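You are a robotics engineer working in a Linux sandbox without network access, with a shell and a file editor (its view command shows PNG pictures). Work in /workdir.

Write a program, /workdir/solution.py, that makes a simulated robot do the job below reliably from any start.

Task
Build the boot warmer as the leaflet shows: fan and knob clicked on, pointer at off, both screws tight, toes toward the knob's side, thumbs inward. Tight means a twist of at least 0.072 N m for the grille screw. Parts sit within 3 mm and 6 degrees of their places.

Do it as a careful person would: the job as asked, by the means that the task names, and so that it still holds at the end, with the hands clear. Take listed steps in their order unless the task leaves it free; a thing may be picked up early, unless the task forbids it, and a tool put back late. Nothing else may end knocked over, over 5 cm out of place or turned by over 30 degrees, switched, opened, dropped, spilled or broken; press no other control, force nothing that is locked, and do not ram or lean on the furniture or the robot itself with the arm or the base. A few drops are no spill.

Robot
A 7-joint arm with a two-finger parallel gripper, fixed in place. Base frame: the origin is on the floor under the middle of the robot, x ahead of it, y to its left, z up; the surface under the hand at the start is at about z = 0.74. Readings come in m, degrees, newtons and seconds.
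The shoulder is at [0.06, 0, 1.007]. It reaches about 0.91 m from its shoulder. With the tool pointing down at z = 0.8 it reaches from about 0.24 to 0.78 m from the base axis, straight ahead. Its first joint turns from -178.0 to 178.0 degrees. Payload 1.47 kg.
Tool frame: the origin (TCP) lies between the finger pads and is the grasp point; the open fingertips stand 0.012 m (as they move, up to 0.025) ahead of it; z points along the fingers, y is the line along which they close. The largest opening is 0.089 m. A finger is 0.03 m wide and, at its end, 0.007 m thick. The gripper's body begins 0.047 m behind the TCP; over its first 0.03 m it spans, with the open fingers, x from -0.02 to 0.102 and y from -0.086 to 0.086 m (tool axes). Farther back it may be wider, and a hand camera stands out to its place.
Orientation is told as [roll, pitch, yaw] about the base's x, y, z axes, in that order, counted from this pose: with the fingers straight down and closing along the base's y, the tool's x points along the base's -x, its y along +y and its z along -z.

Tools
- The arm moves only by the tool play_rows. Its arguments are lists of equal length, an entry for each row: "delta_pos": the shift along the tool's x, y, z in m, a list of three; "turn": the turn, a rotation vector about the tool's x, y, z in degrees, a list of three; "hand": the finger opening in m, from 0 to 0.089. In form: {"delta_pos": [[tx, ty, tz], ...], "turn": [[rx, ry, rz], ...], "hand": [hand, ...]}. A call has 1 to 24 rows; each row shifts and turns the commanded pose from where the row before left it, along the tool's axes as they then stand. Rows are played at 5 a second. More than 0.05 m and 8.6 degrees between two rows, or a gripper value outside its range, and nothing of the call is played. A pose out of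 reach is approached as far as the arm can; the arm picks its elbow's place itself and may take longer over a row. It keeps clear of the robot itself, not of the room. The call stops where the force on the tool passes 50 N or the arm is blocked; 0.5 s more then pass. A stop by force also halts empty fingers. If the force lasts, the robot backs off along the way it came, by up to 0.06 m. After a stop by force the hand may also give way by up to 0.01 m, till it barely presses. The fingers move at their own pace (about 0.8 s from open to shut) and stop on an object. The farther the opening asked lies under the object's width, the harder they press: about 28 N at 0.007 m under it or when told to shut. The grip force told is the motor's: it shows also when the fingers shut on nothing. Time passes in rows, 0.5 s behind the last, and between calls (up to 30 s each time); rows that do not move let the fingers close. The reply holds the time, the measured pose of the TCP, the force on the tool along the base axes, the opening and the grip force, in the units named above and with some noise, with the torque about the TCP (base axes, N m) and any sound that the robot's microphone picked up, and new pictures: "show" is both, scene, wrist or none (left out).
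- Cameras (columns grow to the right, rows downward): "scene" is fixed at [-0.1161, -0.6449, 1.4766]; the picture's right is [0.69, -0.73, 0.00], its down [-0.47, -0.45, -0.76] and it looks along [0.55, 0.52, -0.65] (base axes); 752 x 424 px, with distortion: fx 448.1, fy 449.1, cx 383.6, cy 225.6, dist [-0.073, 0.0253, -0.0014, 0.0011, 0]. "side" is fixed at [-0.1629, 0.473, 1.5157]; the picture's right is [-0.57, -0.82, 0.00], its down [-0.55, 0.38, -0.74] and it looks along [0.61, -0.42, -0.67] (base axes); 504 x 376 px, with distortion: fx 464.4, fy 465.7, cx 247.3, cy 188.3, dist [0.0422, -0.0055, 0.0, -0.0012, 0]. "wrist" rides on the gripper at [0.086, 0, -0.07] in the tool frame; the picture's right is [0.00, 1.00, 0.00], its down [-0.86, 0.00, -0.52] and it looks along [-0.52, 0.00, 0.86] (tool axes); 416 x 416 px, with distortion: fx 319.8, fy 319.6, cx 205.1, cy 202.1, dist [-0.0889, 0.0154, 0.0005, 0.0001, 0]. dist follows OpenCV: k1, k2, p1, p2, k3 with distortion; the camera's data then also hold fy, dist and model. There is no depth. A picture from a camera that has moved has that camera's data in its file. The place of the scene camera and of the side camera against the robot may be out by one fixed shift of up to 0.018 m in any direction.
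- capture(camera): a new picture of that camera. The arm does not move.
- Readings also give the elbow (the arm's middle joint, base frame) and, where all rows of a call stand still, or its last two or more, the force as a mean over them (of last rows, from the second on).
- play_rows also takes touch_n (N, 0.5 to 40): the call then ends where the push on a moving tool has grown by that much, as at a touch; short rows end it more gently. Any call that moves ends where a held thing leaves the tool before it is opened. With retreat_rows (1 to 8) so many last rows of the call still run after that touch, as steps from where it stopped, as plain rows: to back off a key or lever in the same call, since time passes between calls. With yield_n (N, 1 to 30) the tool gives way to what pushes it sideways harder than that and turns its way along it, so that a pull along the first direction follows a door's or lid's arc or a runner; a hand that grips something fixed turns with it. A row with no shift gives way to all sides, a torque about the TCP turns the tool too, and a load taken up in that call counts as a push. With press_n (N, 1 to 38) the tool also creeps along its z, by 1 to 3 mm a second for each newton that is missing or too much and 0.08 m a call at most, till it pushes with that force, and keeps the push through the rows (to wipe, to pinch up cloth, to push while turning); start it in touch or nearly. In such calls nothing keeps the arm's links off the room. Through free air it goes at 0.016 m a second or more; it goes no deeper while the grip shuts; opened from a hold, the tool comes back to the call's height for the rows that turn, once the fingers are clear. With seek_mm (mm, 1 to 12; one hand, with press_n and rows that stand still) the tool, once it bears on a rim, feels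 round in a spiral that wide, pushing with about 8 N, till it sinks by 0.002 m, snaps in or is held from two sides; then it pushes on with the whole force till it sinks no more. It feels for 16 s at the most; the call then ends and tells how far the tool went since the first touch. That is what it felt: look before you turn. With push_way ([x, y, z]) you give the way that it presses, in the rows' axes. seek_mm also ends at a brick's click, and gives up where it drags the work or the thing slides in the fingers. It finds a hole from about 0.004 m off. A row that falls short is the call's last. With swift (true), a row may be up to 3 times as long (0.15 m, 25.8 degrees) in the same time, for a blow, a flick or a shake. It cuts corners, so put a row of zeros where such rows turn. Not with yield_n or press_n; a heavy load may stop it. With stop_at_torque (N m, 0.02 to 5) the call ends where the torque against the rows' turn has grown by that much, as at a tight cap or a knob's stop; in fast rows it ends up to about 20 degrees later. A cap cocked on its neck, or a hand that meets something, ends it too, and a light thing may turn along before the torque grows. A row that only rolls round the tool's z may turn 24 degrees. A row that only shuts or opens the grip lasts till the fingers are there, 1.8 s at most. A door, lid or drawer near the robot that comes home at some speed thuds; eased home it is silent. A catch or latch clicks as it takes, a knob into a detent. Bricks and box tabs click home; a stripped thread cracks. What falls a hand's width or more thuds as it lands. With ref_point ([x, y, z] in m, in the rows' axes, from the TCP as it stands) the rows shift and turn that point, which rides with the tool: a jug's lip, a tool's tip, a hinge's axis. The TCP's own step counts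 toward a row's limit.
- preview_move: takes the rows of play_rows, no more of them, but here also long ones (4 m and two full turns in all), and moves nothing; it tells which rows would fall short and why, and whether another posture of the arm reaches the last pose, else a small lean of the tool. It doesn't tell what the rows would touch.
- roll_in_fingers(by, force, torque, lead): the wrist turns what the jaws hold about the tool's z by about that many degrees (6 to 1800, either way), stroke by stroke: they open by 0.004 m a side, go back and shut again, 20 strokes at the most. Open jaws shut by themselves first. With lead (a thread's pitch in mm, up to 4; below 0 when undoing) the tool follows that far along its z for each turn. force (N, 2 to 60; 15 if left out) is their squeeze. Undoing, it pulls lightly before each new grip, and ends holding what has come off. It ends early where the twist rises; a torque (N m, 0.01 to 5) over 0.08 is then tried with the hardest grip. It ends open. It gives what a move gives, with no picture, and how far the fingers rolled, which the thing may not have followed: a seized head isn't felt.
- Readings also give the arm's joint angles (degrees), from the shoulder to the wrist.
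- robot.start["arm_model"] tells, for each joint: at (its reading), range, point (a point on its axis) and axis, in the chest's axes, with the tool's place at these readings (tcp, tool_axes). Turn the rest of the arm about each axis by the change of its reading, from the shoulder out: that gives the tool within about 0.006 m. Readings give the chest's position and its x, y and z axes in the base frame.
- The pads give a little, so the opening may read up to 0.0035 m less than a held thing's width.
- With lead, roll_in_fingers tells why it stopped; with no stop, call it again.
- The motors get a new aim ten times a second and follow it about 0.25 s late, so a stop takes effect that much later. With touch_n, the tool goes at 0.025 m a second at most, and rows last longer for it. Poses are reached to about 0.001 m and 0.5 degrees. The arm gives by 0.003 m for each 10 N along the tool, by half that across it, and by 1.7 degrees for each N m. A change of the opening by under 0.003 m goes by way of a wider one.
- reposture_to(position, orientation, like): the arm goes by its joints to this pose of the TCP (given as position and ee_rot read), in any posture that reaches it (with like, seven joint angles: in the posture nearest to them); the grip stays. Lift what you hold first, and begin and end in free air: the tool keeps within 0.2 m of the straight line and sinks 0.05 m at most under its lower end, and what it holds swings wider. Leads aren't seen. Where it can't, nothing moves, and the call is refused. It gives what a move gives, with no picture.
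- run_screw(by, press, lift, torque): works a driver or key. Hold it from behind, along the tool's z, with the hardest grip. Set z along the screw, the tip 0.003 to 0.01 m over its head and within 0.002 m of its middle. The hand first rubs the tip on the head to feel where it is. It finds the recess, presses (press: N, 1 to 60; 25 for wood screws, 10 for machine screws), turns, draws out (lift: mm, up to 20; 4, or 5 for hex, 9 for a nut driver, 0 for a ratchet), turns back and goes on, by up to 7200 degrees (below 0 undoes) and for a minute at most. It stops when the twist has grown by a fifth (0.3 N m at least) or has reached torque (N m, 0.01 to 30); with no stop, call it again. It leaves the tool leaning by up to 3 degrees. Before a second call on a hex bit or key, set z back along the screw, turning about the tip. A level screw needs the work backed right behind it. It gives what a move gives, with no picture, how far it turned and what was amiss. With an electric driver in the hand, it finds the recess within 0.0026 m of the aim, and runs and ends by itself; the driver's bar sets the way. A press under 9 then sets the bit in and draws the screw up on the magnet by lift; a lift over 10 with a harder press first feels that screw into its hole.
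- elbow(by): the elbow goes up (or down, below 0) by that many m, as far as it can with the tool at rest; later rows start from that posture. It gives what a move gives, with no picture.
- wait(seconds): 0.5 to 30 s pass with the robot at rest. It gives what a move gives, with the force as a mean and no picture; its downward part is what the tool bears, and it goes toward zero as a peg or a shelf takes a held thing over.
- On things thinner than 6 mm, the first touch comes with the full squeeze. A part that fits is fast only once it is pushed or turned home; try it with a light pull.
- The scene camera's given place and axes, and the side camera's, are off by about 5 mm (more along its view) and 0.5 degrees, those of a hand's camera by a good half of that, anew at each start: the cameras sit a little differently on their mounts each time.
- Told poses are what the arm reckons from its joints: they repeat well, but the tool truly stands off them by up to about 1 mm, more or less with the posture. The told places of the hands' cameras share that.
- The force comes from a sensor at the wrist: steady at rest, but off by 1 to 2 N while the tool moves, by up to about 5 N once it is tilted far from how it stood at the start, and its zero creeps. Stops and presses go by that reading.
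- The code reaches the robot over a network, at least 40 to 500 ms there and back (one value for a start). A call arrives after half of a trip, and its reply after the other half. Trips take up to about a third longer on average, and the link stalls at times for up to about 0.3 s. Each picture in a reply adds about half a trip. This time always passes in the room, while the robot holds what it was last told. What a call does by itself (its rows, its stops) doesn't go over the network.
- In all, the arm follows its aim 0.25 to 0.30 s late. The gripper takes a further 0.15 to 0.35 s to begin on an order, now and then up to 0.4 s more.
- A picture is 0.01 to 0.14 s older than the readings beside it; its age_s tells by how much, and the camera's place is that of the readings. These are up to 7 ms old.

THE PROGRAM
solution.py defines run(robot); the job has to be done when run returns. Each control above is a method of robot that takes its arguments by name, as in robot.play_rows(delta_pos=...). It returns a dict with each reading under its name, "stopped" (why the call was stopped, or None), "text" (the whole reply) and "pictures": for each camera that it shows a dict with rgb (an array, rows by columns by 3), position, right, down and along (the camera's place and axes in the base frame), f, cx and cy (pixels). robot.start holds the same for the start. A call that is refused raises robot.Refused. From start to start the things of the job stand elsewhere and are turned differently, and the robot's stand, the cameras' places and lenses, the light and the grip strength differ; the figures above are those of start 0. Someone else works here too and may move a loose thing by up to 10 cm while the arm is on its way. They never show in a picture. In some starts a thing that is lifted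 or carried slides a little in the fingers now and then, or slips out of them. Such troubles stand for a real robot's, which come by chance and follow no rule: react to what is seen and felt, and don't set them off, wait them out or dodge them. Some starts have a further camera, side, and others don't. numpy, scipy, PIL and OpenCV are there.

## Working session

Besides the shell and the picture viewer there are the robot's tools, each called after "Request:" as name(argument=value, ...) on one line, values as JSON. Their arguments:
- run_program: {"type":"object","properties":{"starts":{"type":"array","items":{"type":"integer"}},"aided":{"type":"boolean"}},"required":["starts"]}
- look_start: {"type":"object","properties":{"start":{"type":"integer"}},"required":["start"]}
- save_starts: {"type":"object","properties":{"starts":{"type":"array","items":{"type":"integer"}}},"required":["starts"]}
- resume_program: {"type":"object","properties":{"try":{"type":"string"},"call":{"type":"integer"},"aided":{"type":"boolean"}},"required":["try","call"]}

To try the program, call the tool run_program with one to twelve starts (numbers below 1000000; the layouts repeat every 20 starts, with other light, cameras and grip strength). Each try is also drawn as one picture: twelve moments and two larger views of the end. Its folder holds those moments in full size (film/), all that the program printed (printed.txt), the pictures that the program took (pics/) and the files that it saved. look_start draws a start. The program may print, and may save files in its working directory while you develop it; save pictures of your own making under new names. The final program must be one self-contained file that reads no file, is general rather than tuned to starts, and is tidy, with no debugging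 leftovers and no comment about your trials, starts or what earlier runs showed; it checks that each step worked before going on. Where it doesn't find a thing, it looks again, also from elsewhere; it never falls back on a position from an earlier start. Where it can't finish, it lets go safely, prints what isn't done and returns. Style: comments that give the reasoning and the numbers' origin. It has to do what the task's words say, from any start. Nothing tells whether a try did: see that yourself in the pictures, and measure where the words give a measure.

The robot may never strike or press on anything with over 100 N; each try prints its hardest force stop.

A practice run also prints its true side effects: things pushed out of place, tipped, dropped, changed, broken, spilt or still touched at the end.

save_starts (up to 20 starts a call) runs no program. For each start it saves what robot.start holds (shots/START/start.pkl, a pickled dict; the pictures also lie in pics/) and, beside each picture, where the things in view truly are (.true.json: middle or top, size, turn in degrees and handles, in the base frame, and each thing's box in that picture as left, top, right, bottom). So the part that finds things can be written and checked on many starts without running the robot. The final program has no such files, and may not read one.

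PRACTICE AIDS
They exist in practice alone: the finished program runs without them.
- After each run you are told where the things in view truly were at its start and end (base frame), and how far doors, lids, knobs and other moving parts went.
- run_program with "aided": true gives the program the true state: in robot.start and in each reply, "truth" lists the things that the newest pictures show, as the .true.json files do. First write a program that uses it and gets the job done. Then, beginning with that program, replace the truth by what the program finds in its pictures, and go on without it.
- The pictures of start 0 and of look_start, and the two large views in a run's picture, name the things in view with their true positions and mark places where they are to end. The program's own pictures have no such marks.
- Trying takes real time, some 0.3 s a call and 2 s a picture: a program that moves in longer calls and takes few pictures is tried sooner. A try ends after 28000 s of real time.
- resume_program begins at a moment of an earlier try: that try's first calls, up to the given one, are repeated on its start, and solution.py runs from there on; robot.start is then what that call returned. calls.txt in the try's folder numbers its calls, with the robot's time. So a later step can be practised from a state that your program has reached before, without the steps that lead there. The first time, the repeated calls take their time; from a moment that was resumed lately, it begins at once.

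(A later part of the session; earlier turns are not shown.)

```bash
cd /workdir && cat src/i_handling.py
```

```text
# ---------------------------------------------------------------- looking, carrying, taking and setting down

class Setback(Exception):
    """A step did not go as it should, and may be tried again."""


def view_of(point, yaw, distance, tilt=0.0):
    """The tool pose from which the hand camera, standing toward yaw, has a point in the middle of its picture."""
    axes = tool_axes(yaw, tilt)
    return pose(point - axes @ carry(CAMERA, distance * UP), axes)


def overview(facing, widths=(50, 50)):
    """Two fans of views over the bench: straight down on its near half, slanted on its far half.

    The hand stays over 1.02 m, which is above everything on the bench, and short of the wall.
    """
    near, far = (np.linspace(-width, width, 1 + round(2 * width / step)) for width, step in zip(widths, (25, 20)))
    views = []
    for turns, radius, height, tilt in [(near[::-1], 0.44, 1.13, 31), (far, 0.56, 1.15, 51)]:
        for turn in facing + turns:
            axes = tool_axes(turn, tilt)
            views.append(pose([*(SHOULDER + radius * spin(turn)[:3, 0])[:2], height] - axes @ CAMERA[:3, 3], axes))
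    return views


class Handling:
    """What the robot does with any thing on the bench. held is the thing in the hand, and hold its pose in the tool frame."""

    def __init__(self, robot):
        self.robot, self.arm = robot, Arm(robot)
        self.bench = self.planner = None
        self.held = self.hold = self.first_sight = None
        self.held_opening = 0.0
        self.handled = set()  # the kinds of which one has been in the hand
        self.survey_turns = itertools.cycle((10, -8, 3))
        self.homes = {}  # where the things stood that are not parts, and must stand again

    # -- looking

    def views(self, poses):
        """Pictures from those of some poses in free air that the arm can take."""
        pictures = []
        for tool in poses:
            joints = self.arm.chain.solve(tool)
            if joints is not None and self.arm.swing(tool, joints):
                pictures.append(self.arm.look())
        return pictures

    def turn_over(self, base, height, turns):
        """Pictures with the tool upright over the base's middle, turned by its last joint alone."""
        spot = base[:3, 3] + height * UP
        return self.views([pose(spot, tool_axes(azimuth(spot) + turn)) for turn in turns])

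    def rise_to_survey(self):
        """Lifts the empty hand above the leaflet, which is 0.26 m tall, and opens it."""
        if self.planner:
            self.rise()
            facing = azimuth(self.arm.tool[:3, 3])
            self.travel(pose(SHOULDER + 0.42 * spin(facing)[:3, 0] + 0.05 * UP, tool_axes(facing)))
        else:
            self.arm.move(raised(self.arm.aim, max(0, 1.05 - self.arm.aim[2, 3])))
        self.arm.grip(WIDE_OPEN)

    def survey(self):
        """Finds the base, the hand camera's true place, the leaflet and the loose things."""
        self.rise_to_survey()
        rough, match = sight_base([Picture(self.robot.start["pictures"]["scene"])])
        if match < 0.6:
            rough, match = sight_base(self.views(overview(10, (100, 100))))
        facing = azimuth(rough[:3, 3])
        wide = self.views(overview(facing))
        base, _ = find_base(wide)
        high = self.turn_over(base, 0.2, (0, -120, 120))
        base, share = find_base(high) if len(high) == 3 else (base, 0)
        if share < 0.1:
            raise Setback("the base was not found")
        self.arm.mount, base = calibrate([high, self.turn_over(base, 0.095, (120, 0, -120))], wide, base)
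        self.arm.move(raised(self.arm.aim, 0.06))
        for picture in wide:
            picture.frame = picture.told @ self.arm.mount
        self.bench = Bench(base, find_leaflet(wide, base)[0], wide + high)
        self.planner = Planner(self.arm.chain, self.bench)
        self.bench.search(wide + high, LOOSE_KINDS)
        if self.bench.missing():
            self.look_everywhere(self.bench.missing())

    def look_everywhere(self, kinds):
        """Looks over the whole bench again, wider and each time from other places."""
        self.rise_to_survey()
        pictures = self.views(overview(azimuth(self.bench.base.frame[:3, 3]) + next(self.survey_turns), (62, 70)))
        for fallen in (False, True):
            self.bench.search(pictures, [kind for kind in self.bench.missing() if kind in kinds], fallen)

    def side_views(self, point, distances, slants):
        """Pictures of a point from one side after another. The fingers lean by the first of the slants that can be had."""
        self.rise()
        self.arm.grip(WIDE_OPEN)
        for turn in (0, 100, -100):
            space = Space(self.bench.all())
            views = [view_of(point, azimuth(point) + turn * share, distance, tilt) for distance in distances
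                     for share, tilt in [(1, slant) for slant in slants] + [(0.6, 31), (0.3, 45), (0.1, 60)]]
            view = next((view for view in views if self.planner.reach_cost([view], space) < np.inf
                         and self.planner.has_room(space, view, None, WIDE_OPEN, None, 0.02)), None)
            if view is not None:
                self.travel(view)
                self.go(view)
                yield self.arm.look()

    def look_around(self, point, kinds):
        """Looks for missing things near a point, and if they are not there, everywhere."""
        pictures = []
        for picture in self.side_views(np.r_[point[:2], TABLE], (0.34, 0.42), (15, 0)):
            pictures.append(picture)
            kinds = kinds + [thing.kind for thing in self.bench.review(picture)]
            for fallen in (False, True) if len(pictures) > 1 else ():
                self.bench.search(pictures, [kind for kind in self.bench.missing() if kind in kinds], fallen)
            if not set(kinds) & set(self.bench.missing()):
                return
        self.look_everywhere(kinds)

    def review(self, target=None):
        """Takes a picture and checks the bench against it. What has been moved is looked for at once."""
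        gone = self.bench.review(self.arm.look(), target)
        for thing in gone:
            if thing.kind in self.bench.missing():
                self.look_around(thing.middle, [other.kind for other in gone])
        if gone:
            raise Setback(f"the {gone[0].kind.name} was not where it had been")

    # -- moving

    def load(self):
        return None if self.held is None else carry(self.hold, self.held.kind.shape.skin)

    def grips(self):
        """The fingers are asked to shut well under the thing's width, so they close in when it is lost."""
        return self.arm.opening > self.held_opening - max(2.5 * MM, 0.15 * min(self.held_opening, 0.035))

    def check_grip(self):
        if self.held and not self.grips():
            raise Setback(f"the {self.held.kind.name} slipped out of the fingers")

    def go(self, tool, touch=None, stride=0.04):
        """A straight move that has to arrive."""
        arrived = self.arm.move(tool, touch, stride, rest=1)
        self.check_grip()
        if not arrived:
            raise Setback(f"a move fell short ({self.arm.reply['stopped']})")

    def rise(self, extra=0.0):
        """Takes the hand straight up from among the parts."""
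        above = next(self.planner.aloft(self.arm.aim, self.arm.opening, self.load(), self.arm.joints, extra), None)
        goal = above[0] if above else raised(self.arm.aim, max(0.03, TABLE + 0.22 - self.arm.aim[2, 3]))
        if gap_between(self.arm.aim, goal)[0] > 2 * MM:
            self.arm.move(goal)
            self.check_grip()

    def travel(self, goal):
        """Goes up and over to a pose from which the way to a goal is straight and free.

        The robot makes its own check of such a way; where it refuses, higher ways are tried.
        """
        for extra in (0, 0.06, 0.13, 0.2):
            self.rise(extra)
            for stops in itertools.islice(self.planner.routes(self.arm.joints, goal, self.arm.opening, self.load(), extra), 4):
                before = self.arm.tool
                arrived = all(self.arm.swing(*stop) for stop in stops)
                self.check_grip()
                if arrived:
                    return
                if gap_between(before, self.arm.tool)[0] > MM:
                    break
        raise Setback("no free way was found")

    # -- taking and setting down

    def take(self, way):
        """Looks at a thing from afar and from close by, takes it and lifts it off the bench."""
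        thing, grasp = way.thing, way.grasp

        def tool():
            return grasp.tool(turned(thing, way.skew))

        self.planner.tried.append(tool())
        self.rise()
        self.arm.grip(grasp.opening)
        self.travel(backed(tool(), LOOK))
        for close in (False, True):
            planned = thing.frame
            if close:
                self.go(backed(tool(), LOOK))
            self.review(thing if close else None)
            space = Space(self.bench.all(but=[thing]))
            if gap_between(planned, thing.frame)[1] > 20 or space.hand_room(tool(), grasp.opening) < 0.3 * MM:
                raise Setback(f"the {thing.kind.name} needs another grasp")
        self.go(backed(tool(), 0.04))
        self.go(tool(), touch=4)
        self.arm.grip(grasp.width - SQUEEZE)
        if not -4.5 * MM < self.arm.opening - grasp.width < 2.5 * MM + 0.6 * MM * abs(way.skew):
            self.arm.grip(grasp.opening)
            raise Setback(f"the fingers did not close on the {thing.kind.name} as they should")
        # The pads centre the thing between them and turn it square; along them it stays where it stood.
        off = carry(inverse(self.arm.tool), tool()[:3, 3]) * [1, 0, 1]
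        self.held, self.hold, self.held_opening = thing, shifted(grasp.hold, off), self.arm.opening
        self.bench.things.remove(thing)
        self.handled.add(thing.kind)
        picture = self.arm.look()
        self.first_sight = Tracing(picture, thing.kind.shape, picture.tool @ self.hold), self.hold
        self.go(raised(tool(), 0.03), stride=0.015)

    def check_hold(self, picture):
        """Follows a thing that has slid between the pads, down by its weight or up where it was pushed, and tilted in doing so."""
        tool, (tracing, gripped) = picture.tool, self.first_sight
        closing, pads = tool[:3, 1], (tip_depth(self.held_opening) - 8 * MM) * UP
        up = unit(UP - closing * closing[2])
        freedom = np.array([[*up, 0, 0, 0], [*np.cross(tool[:3, :3] @ pads, closing), *closing]])
        agreement = functools.partial(tracing.agreement, picture)
        starts = [tool @ self.hold @ inverse(gripped)]
        unmoved = agreement(starts[0])
        if unmoved < 0.45:
            starts += sorted((nudged(tool, np.array([slide * MM, np.radians(tilt)]) @ freedom)
                              for slide in np.arange(-12, 5, 1.5) for tilt in range(-10, 11, 2)), key=agreement)[-3:]
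        best = max((fit(tracing, start, [picture], freedom, (3, 2, 2))[0] for start in starts), key=agreement)
        # A screw's edges are partly reflections, which move by themselves, so it takes more to believe them.
        if agreement(best) > max((1.7 if self.held.kind is SCREW else 1.15) * unmoved + 0.03, 0.25):
            self.hold = inverse(tool) @ best @ gripped

    def let_go(self, gap):
        """Opens the hand where it is; the thing is taken to stay where it was held."""
        thing = self.held
        thing.frame = self.arm.tool @ self.hold
        self.held = None
        self.bench.things.append(thing)
        self.arm.settle()
        self.arm.grip(self.held_opening + 2 * gap)
        return thing

    def set_down(self, goal):
        """Brings the held thing to a pose on the bench, by touch, and leaves it there."""
        self.travel(raised(goal @ inverse(self.hold), 0.02))
        self.check_hold(self.arm.look())
        self.go(raised(goal @ inverse(self.hold), 0.02))
        self.arm.move(raised(self.arm.aim, -0.026), touch=2, stride=3 * MM)
        self.check_grip()
        thing = self.let_go(4 * MM)
        thing.frame = goal
        self.rise()

    def shift(self, thing, onward=None):
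        """Takes a thing to a free spot in easy reach."""
        way = self.planner.to_bench(thing, [Thing(kind, frame) for kind, frame in self.homes.items()], onward)
        if not way.grasp:
            raise Setback(f"no way was found to take the {thing.kind.name}")
        self.take(way)
        self.set_down(way.goal)

    def clear_way(self, works, near):
        """Moves a loose part aside without which a step could be planned. Tells whether there was one."""
        loose = [thing for thing in self.bench.things if not thing.fitted and thing.kind not in (BLOCK, DRIVER)]
        blockers = [thing for thing in loose if 0.005 < min(apart(thing.frame, frame) for frame in near) < 0.25]
        if not blockers or not works(blockers):
            return False
        for thing in sorted(blockers, key=lambda thing: -min(apart(thing.frame, frame) for frame in near)):
            if works(rest := [other for other in blockers if other is not thing]):
                blockers = rest
        for thing in blockers:
            self.shift(thing)
        return bool(blockers)

    def recover(self):
        """After a setback: puts back what is still held, or looks for what has fallen."""
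        if self.held and self.grips():
            try:
                self.go(raised(self.arm.aim, 0.02))
                self.set_down(self.held.frame)
            except Setback as setback:
                print(f"setback: {setback}")
        if self.held:
            kind, where = self.held.kind, carry(self.arm.tool @ self.hold, self.held.kind.shape.middle)
            if self.grips():
                self.arm.move(raised(self.arm.aim, TABLE - self.arm.aim[2, 3]), touch=2)
                self.bench.things.remove(self.let_go(4 * MM))
            self.held = None
            self.look_around(where, [kind])
        self.rise()
```

```bash
cd /workdir && cat src/j_job.py
```

```text
# ---------------------------------------------------------------- the job

# Where a part meets the rim instead of going in, it is tried beside that. The mates' chamfers catch it
# within 1.4 mm. Offsets are along the pads and across them in mm, and about the upright in degrees.
RETRIES = [(0, 0, 0), (1.8, 0, 0), (-1.8, 0, 0), (0, 1.8, 0), (0, -1.8, 0), (0, 0, 4), (0, 0, -4), (3.6, 0, 0), (-3.6, 0, 0),
           (1.8, 1.8, 0), (-1.8, -1.8, 0), (1.8, -1.8, 0), (-1.8, 1.8, 0)]
HANDLE, GRIP_BEHIND = 33 * MM, 50 * MM  # the driver's width where it is held, and how far behind its neck that is
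THREAD = 5.3 * MM  # how far a screw goes down from standing on its thread
TWIST = 0.2  # N m: nearly three times the 0.072 asked for, as the wrist's reading is good to about 0.03


def driver_hold(lean, grip):
    """The driver's pose in the tool frame, when the middle of its handle is so far ahead of the TCP."""
    return pose(grip * UP, rotation([0, lean, 0])) @ pose(GRIP_BEHIND * UP)


def levered(tip, yaw, tilt, slope, pivot):
    """The tool pose for a driver whose tip is at a point and which points toward yaw and down by slope,
    when its handle turns between the pads about pivot (in the tool frame)."""
    axes, slope = tool_axes(yaw, tilt), np.radians(slope)
    along = spin(yaw)[:3, 0] * np.cos(slope) - UP * np.sin(slope)
    return pose(tip - (SHAFT + GRIP_BEHIND) * along - axes @ pivot, axes)


class Job(Handling):

    def __init__(self, robot):
        super().__init__(robot)
        self.seats = leaflet_steps()
        self.base_is_known = True
        self.loose_screws = [seat for seat in self.seats if seat.kind is SCREW]

    def attempt(self, step, *arguments, times=8):
        """Does a step, and again after each setback."""
        self.planner.tried.clear()
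        for attempt in range(times):
            try:
                if attempt:
                    self.recover()
                return step(*arguments)
            except (Setback, self.robot.Refused) as setback:
                print(f"setback: {setback}")
        raise Setback("too many setbacks")

    def build(self):
        self.survey()
        for seat in self.seats:
            if seat.kind is KNOB:
                self.attempt(self.tighten_screws, times=20)
                self.attempt(self.tidy)
            self.attempt(self.fit_part, seat)
            print(f"fitted: {seat.kind.name}")
        self.rise_to_survey()

    def loose(self, kind):
        """The loose things of a kind; if none is known, they are looked for."""
        if all(thing.fitted for thing in self.bench.of(kind)):
            self.look_everywhere([kind])
        found = [thing for thing in self.bench.of(kind) if not thing.fitted]
        if not found:
            raise Setback(f"no {kind.name} was found")
        return found

    def check_base(self, picture, reaches):
        """Finds the base afresh, since it stands loose and the arm's errors change with its posture."""
        others = self.bench.shapes(but=[self.bench.base])
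        if self.held:
            others.append((self.held.kind.shape, picture.tool @ self.hold))
        frame, share = fit(BASE.shape, self.bench.base.frame, [picture], LEVEL, reaches, others)
        if share > 0.22:
            self.bench.move_base(frame)
        return share > 0.22

    def look_at_base(self):
        """A picture from above the base, which has to be there."""
        picture = self.arm.look()
        self.base_is_known = self.check_base(picture, (10, 6, 4, 3, 2))
        if not self.base_is_known:
            raise Setback("the base was not where it had been")
        return picture

    def find_base_again(self):
        self.rise_to_survey()
        pictures = self.views(overview(azimuth(self.bench.base.frame[:3, 3])))
        frame, share = find_base(pictures)
        if share < 0.22:
            raise Setback("the base was not found")
        self.bench.move_base(frame)
        self.base_is_known = True

    # -- parts

    def plan(self, seat, things, ignore=()):
        best = NO_WAY
        for thing in things:
            best = self.planner.to_seat(thing, seat, ignore, best)
        return best

    def fit_part(self, seat):
        if not seat.thing:
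            self.bring(seat)
        self.check_seated(seat)

    def bring(self, seat):
        for thing in self.bench.strays():
            if thing.kind is not seat.kind or thing is not self.bench.strays()[-1]:
                self.shift(thing)
        things = self.bench.strays() or self.loose(seat.kind)
        way = self.plan(seat, things)
        if not way.grasp:
            near = [thing.frame for thing in things] + [self.bench.base.frame @ seat.frame]
            if not self.clear_way(lambda ignore: self.plan(seat, things, ignore).grasp, near):
                thing = things[len(self.planner.tried) % len(things)]
                self.shift(thing, lambda stand_in: self.planner.to_seat(stand_in, seat, [thing]).cost)
            way = self.plan(seat, self.loose(seat.kind))
        if not way.grasp:
            raise Setback(f"no way was found to fit the {seat.kind.name}")
        goal = inverse(self.bench.base.frame) @ way.goal
        self.take(way)
        self.insert(seat, goal, way.short)
        seat.thing = self.let_go(3 * MM)
        seat.thing.frame, seat.thing.fitted = self.bench.base.frame @ goal, True
        self.go(raised(self.arm.aim, 0.045), stride=0.015)
        self.rise()

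    def find_mouth(self, seat, picture):
        """How far the mate's opening lies from its due place: the grille and the tubes have about 1.5 mm of play."""
        if seat.mouth:
            due, held = self.bench.base.frame @ seat.frame, [(self.held.kind.shape, picture.tool @ self.hold)]
            found, share = fit(seat.mouth, due, [picture], LEVEL[:2], (4, 3, 2), held)
            if share > 0.6 and apart(found, due) < 2.5 * MM:
                return found[:3, 3] - due[:3, 3]
        return np.zeros(3)

    def insert(self, seat, goal, short):
        """Takes the held part to its seat; goal is its pose there, in the base's frame."""
        def tool(above, offset=(0, 0, 0)):
            frame = self.bench.base.frame @ goal
            across = unit((frame @ inverse(self.hold))[:3, 1] * [1, 1, 0])
            by = MM * (offset[0] * np.cross(across, UP) + offset[1] * across) + above * UP
            return shifted(frame, by) @ spin(offset[2]) @ inverse(self.hold)

        self.travel(tool(seat.depth + 0.012))
        picture = self.look_at_base()
        self.check_hold(picture)
        mouth = self.find_mouth(seat, picture)
        self.go(tool(seat.depth + 0.014))
        for offset in np.array(RETRIES) * (0.6 if seat.kind is SCREW else 1):
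            picture = self.arm.look()
            self.check_hold(picture)
            self.check_base(picture, (4, 3, 2))
            rim = shifted(tool(seat.depth, offset), mouth)
            if self.enter(seat, rim) and self.press_home(seat, tool(0, offset), short):
                return
            self.go(raised(self.arm.aim, rim[2, 3] + 0.011 - self.arm.aim[2, 3]), stride=0.01)
        raise Setback(f"the {seat.kind.name} did not go in")

    def enter(self, seat, rim):
        """Lowers the part a little way past its mate's rim. Tells whether it got past.

        The joints stick by up to 1 mm, so the way down is in steps that each make up for the last one's error.
        At 5 mm a second, the arm's lag adds only 4 N to a touch, which does not yet tilt the part in the fingers.
        """
        for above in (8, 5, 2.5):
            self.go(raised(rim, above * MM))
            self.arm.aim = self.arm.tool
        entered = any(self.arm.move(raised(rim, -2.5 * MM), touch=force, stride=MM) for force in seat.forces[:2])
        self.check_grip()
        return entered

    def press_home(self, seat, home, short):
        """Pushes the part down by touch, with more force where it rubs or has to click. Tells whether it went in."""
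        if seat.mouth:  # the part takes its loose mate along to where both belong
            self.arm.move(raised(home, self.arm.aim[2, 3] - home[2, 3]), touch=3, stride=MM)
        self.arm.heard = ""
        for force in seat.forces:
            self.arm.move(raised(home, short or -(2 + force / 3) * MM), touch=force, stride=(1 if seat.kind is SCREW else 3.5) * MM)
            self.check_grip()
            left = self.arm.tool[2, 3] - home[2, 3] - short
            if "snap" in self.arm.heard if seat.clicks else left < 1.5 * MM:
                break
            if force > 3 and left > seat.depth - short - 4 * MM:
                return False
        self.arm.settle()
        if seat.clicks:  # where the sound was missed, a light pull does not lift the part
            return "snap" in self.arm.heard or left < 2.5 * MM and not self.arm.move(raised(self.arm.aim, 5 * MM), touch=4, stride=MM)
        if seat.kind is SCREW and left < 4 * MM:  # a screw that has tipped over comes as low, but does not resist sideways
            there = self.arm.aim
            caught = not self.arm.move(shifted(there, 4 * MM * self.bench.base.frame[:3, 0]), touch=1.5, stride=0.6 * MM)
            self.go(there)
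            return caught
        return left < 4 * MM  # the part may hang lower in the fingers than was seen

    def sitting(self, thing):
        """How high over its place a fitted thing shows, or None if it does not show there at all.

        The first picture is from where the hand is. Where that leaves a doubt, more are taken from other sides.
        """
        heights, curves = np.arange(-2, 100 if thing.kind is COLLAR else 32) * MM, []
        for picture in itertools.chain([self.arm.look()], self.side_views(thing.middle, (0.2, 0.26, 0.34), (-10, 0, 15))):
            self.check_base(picture, (6, 4, 3, 2))
            if picture.shows(carry(thing.frame, thing.kind.shape.skin)).mean() > 0.6:
                others = [(other.kind.body, other.frame) for other in self.bench.all(but=[thing])]
                curves.append([borne_out(thing.kind.shape, raised(thing.frame, height), [picture], others) for height in heights])
                shares = np.mean(curves, 0)
                if shares.max() > 0.45 and heights[shares.argmax()] < 2.5 * MM:
                    break
        if not curves or shares.max() < 0.3:
            return None
        return heights[shares.argmax()] if shares.max() > 1.2 * shares[heights < 2.5 * MM].max() else 0.0

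    def check_seated(self, seat):
        """A part that is seen off its seat counts as loose again. One that is seen nowhere is where it was felt to go."""
        thing, height = seat.thing, self.sitting(seat.thing)
        if height is None:
            self.bench.things.remove(thing)
            self.look_around(thing.middle, [thing.kind])
            if thing.kind in self.bench.missing():
                self.bench.things.append(thing)
                print(f"the {thing.kind.name} was felt to go in, but could not be seen there")
                return
        if height != 0:
            seat.thing, thing.fitted, thing.frame = None, False, raised(thing.frame, height or 0)
            raise Setback(f"the {thing.kind.name} did not stay in its place")

    # -- screws

    def driver_grasp(self, driver, ignore=()):
        """From above, across the handle, with the tool's x toward the tip and the fingertips 6 mm over the bench.

        The handle is round, so the hand may lean away from what stands close by. None if there is no room.
        """
        space, middle = Space(self.bench.all(but=[driver, *ignore])), carry(driver.frame, -GRIP_BEHIND * UP)
        for roll in (0, 6, -6, 12, -12):
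            axes = tool_axes(heading(driver.frame[:3, 2])) @ rotation([roll, 0, 0])
            tool = pose(middle - axes[:, 2] * (tip_depth(HANDLE) - (10 - abs(roll) / 4) * MM), axes)
            grasp = Grasp(HANDLE, inverse(tool) @ driver.frame, 0)
            if self.planner.pick_room(grasp, driver.frame, space) > 1.5 * MM:
                return grasp
        return None

    def in_socket(self, outward, height, share):
        """The tool's pose with the driver's tip at a boot socket, so far outward and so high (mm), and a share of the
        way from square to the fingers to along them.

        At first the tool leans 47 degrees toward the tip, so that the handle stays clear of the base.
        """
        base = self.bench.base.frame
        tip = carry(base, np.array([-outward, BOOT_SOCKETS[0][1], height]) * MM)
        return levered(tip, heading(-base[:3, 0]), -47 * (1 - share), 50 + 40 * share, 14.5 * MM * UP)

    def lay_down(self, home, pivot):
        """The tool's poses while the driver's tip rests on the bench and the handle is lowered."""
        tip, yaw = [*carry(home, SHAFT * UP)[:2], TABLE + MM], heading(home[:3, 2])
        return [levered(tip, yaw, 45 * (1 - share), 45 - 38 * share, pivot) for share in np.linspace(0, 1, 11)]

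    def driver_home(self, home, ignore=()):
        """The place nearest the driver's own where the hand has room to lay it down and open, or None."""
        space, aside = Space(self.bench.all(but=ignore)), unit(np.cross(UP, home[:3, 2]))
        for across, along in sorted(itertools.product((0, 12, -12, 24, -24), (0, 20, -20)), key=np.linalg.norm):
            place = shifted(home, MM * (across * aside + along * np.cross(aside, UP)))
            poses, body = self.lay_down(place, 20 * MM * UP), carry(place, DRIVER.shape.skin)
            if (self.bench.top.distance(body).max() < -0.01 or across == along == 0) and space.room(body + 5 * MM * UP) > 3 * MM \
                    and all(space.hand_room(tool, HANDLE + 0.01) > 2 * MM for tool in poses):
                return place
        return None

    def driver_has_room(self, driver, ignore=()):
        space = Space(self.bench.all(but=[driver, *ignore]))
        return self.driver_grasp(driver, ignore) and self.driver_home(self.homes[DRIVER], [driver, *ignore]) is not None \
            and all(space.hand_room(self.in_socket(110, -18, share), HANDLE) > 3 * MM for share in np.linspace(0, 1, 11))

    def follow_driver(self):
        """Finds how the driver leans, to some 5 degrees, and how it has slid, by its yellow neck; its steel is too faint."""
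        picture = self.arm.look()
        mask = np.ones_like(picture.clear)

        def match(state):
            return colour_match(DRIVER, picture.tool @ driver_hold(*state), [picture], [mask])

        rough = max(itertools.product(range(-20, 105, 4), (4 * MM, 12 * MM, 20 * MM)), key=match)
        best = max(itertools.product(rough[0] + np.arange(-4, 4.1), rough[1] + np.arange(-6, 6.1, 2) * MM), key=match)
        if match(best) < 0.3:
            raise Setback("the screwdriver was not seen in the hand")
        self.hold = driver_hold(*best)
        return best

    def take_driver(self):
        driver = self.loose(DRIVER)[0]
        if DRIVER not in self.handled:
            self.homes[DRIVER] = driver.frame
        if not self.driver_has_room(driver):
            self.clear_way(lambda ignore: self.driver_has_room(driver, ignore), [driver.frame, self.bench.base.frame])
        grasp = self.driver_grasp(driver)
        if not grasp:
            raise Setback("the hand has no room at the screwdriver")
        self.take(Transfer(0, driver, grasp))
        self.arm.grip(0)
        self.held_opening = self.arm.opening

    def set_driver_straight(self):
        """Levers the driver round between the pads till it points along the fingers.

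        Its tip goes into a boot socket, whose walls are 71.6 and 112.4 mm from the base's middle, and the hand swings
        over it. It ends against the outer wall, 1.2 mm farther than the shaft allows, since it springs back by that.
        """
        def tip_at(outward, height):
            tool, point = self.in_socket(outward, height, 1 - slant), np.array([-outward, BOOT_SOCKETS[0][1], height]) * MM
            return shifted(tool, carry(self.bench.base.frame, point) - carry(tool @ self.hold, SHAFT * UP))

        slant = np.clip(np.degrees(np.arctan2(self.hold[0, 2], self.hold[2, 2])) / 87, 0, 1)
        self.travel(tip_at(92 - 26 * slant, 46))
        self.look_at_base()
        self.go(tip_at(92 - 26 * slant, 46))
        self.go(tip_at(92 + 14 * slant, -16), touch=4)
        if slant < 0.1:
            self.go(self.in_socket(66, -18, 1))
        for share in np.linspace(1 - slant, 1, 2 + int(9 * slant))[1:]:
            self.go(self.in_socket(110.8, -18, share))
        self.go(self.in_socket(98, -18, 1))
        self.go(raised(self.arm.aim, 0.06))
        lean, grip = self.follow_driver()
        if abs(lean) > 12:
            raise Setback("the screwdriver did not come straight")
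        self.hold = driver_hold(0, grip)

    def drive(self, seat):
        """Runs a screw down with the upright driver till the wrist reads the twist, twice in a row."""
        def over(height):
            point = carry(self.bench.base.frame, [*seat.frame[:2, 3], height])
            return pose(point + (self.hold[2, 3] + SHAFT) * UP, tool_axes(azimuth(point)))

        self.travel(over(0.04))
        self.go(over(0.04))
        self.look_at_base()
        self.go(over(0.024))
        if self.arm.move(over(-0.004), touch=2, stride=1.5 * MM):
            raise Setback("the screwdriver did not meet the screw's head")
        self.go(raised(self.arm.aim, 6 * MM))
        tight = 0
        for _ in range(10):
            self.arm.note(self.robot.run_screw(by=3000, press=6, lift=4, torque=TWIST))
            self.arm.aim, reply = self.arm.tool, self.arm.reply
            self.check_grip()
            seat.turned += reply["turned"]
            tight = tight + 1 if "twist" in str(reply["stopped"]) else 0
            if tight > 1 and reply["turned"] < 90 or reply["stopped"] and not tight:
                break
        # The driver has leant over a little meanwhile; its tip is at the screw.
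        tip = carry(inverse(self.arm.tool) @ self.bench.base.frame, [*seat.frame[:2, 3], 0.01])
        self.hold = driver_hold(np.degrees(tip[0] / (SHAFT + GRIP_BEHIND)), self.hold[2, 3] - GRIP_BEHIND)
        self.go(raised(self.arm.aim, 0.02))
        if tight < 2:
            raise Setback(f"a screw did not come tight ({reply['stopped']})")
        # The thread takes some six turns. A stop much sooner may be the bit wedged beside the head, so it has to repeat.
        if seat.turned < 1000:
            seat.turned = np.inf
            raise Setback("a screw came tight too soon")

    def put_driver_back(self):
        self.rise()
        home = self.driver_home(self.homes[DRIVER])
        if home is None:
            raise Setback("the screwdriver's place is taken")
        first, *arc = self.lay_down(home, self.follow_driver()[1] * UP)
        self.travel(raised(first, 0.02))
        self.go(raised(first, 0.02))
        self.arm.move(raised(first, -6 * MM), touch=1.5, stride=3 * MM)
        for tool in arc:
            self.go(tool)
        self.arm.move(raised(self.arm.aim, -0.012), touch=3, stride=3 * MM)
        self.let_go(5 * MM).frame = home
        self.rise()

    def recover(self):
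        """The driver is kept in the hand after a setback, unless it has been lost or the base has to be looked for."""
        if self.held and self.held.kind is DRIVER and self.grips():
            self.rise()
            if not self.base_is_known:
                self.put_driver_back()
        else:
            super().recover()
        if not self.base_is_known:
            self.find_base_again()

    def tighten_screws(self):
        if self.loose_screws and not self.held:
            self.take_driver()
        while self.loose_screws:
            self.set_driver_straight()
            self.drive(self.loose_screws[0])
            screw = self.loose_screws.pop(0).thing
            screw.frame = raised(screw.frame, -THREAD)
            print("tightened: screw")
        if self.held:
            self.put_driver_back()

    def tidy(self):
        """Checks that the driver lies where it lay, well within the 50 mm and 30 degrees allowed, or puts it there."""
        driver, home = self.loose(DRIVER)[0], self.homes[DRIVER]
        grasp = self.driver_grasp(driver)
        if grasp:
            self.arm.grip(grasp.opening)
            self.travel(backed(grasp.tool(driver.frame), LOOK))
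            self.review(driver)
        if np.linalg.norm(driver.middle - carry(home, DRIVER.shape.middle)) > 0.04 or angle_between(driver.frame[:3, 2], home[:3, 2]) > 20:
            self.take_driver()
            self.set_down(home)
            raise Setback("the screwdriver had come to lie off its place")

    def give_up(self):
        """Leaves what is held on the bench, and tells what is not done."""
        for _ in range(3 if self.planner else 0):
            try:
                self.recover()
                if self.held:
                    self.put_driver_back()
                self.rise_to_survey()
                break
            except (Setback, self.robot.Refused) as setback:
                print(f"setback: {setback}")
        steps = [f"fit a {seat.kind.name}" for seat in self.seats if not seat.thing] + ["tighten a screw"] * len(self.loose_screws)
        print("not done: " + (", ".join(steps) or "the last checks"))


def run(robot):
    job = Job(robot)
    try:
        job.build()
    except (Setback, robot.Refused) as setback:
        print(f"stopped: {setback}")
        job.give_up()
```

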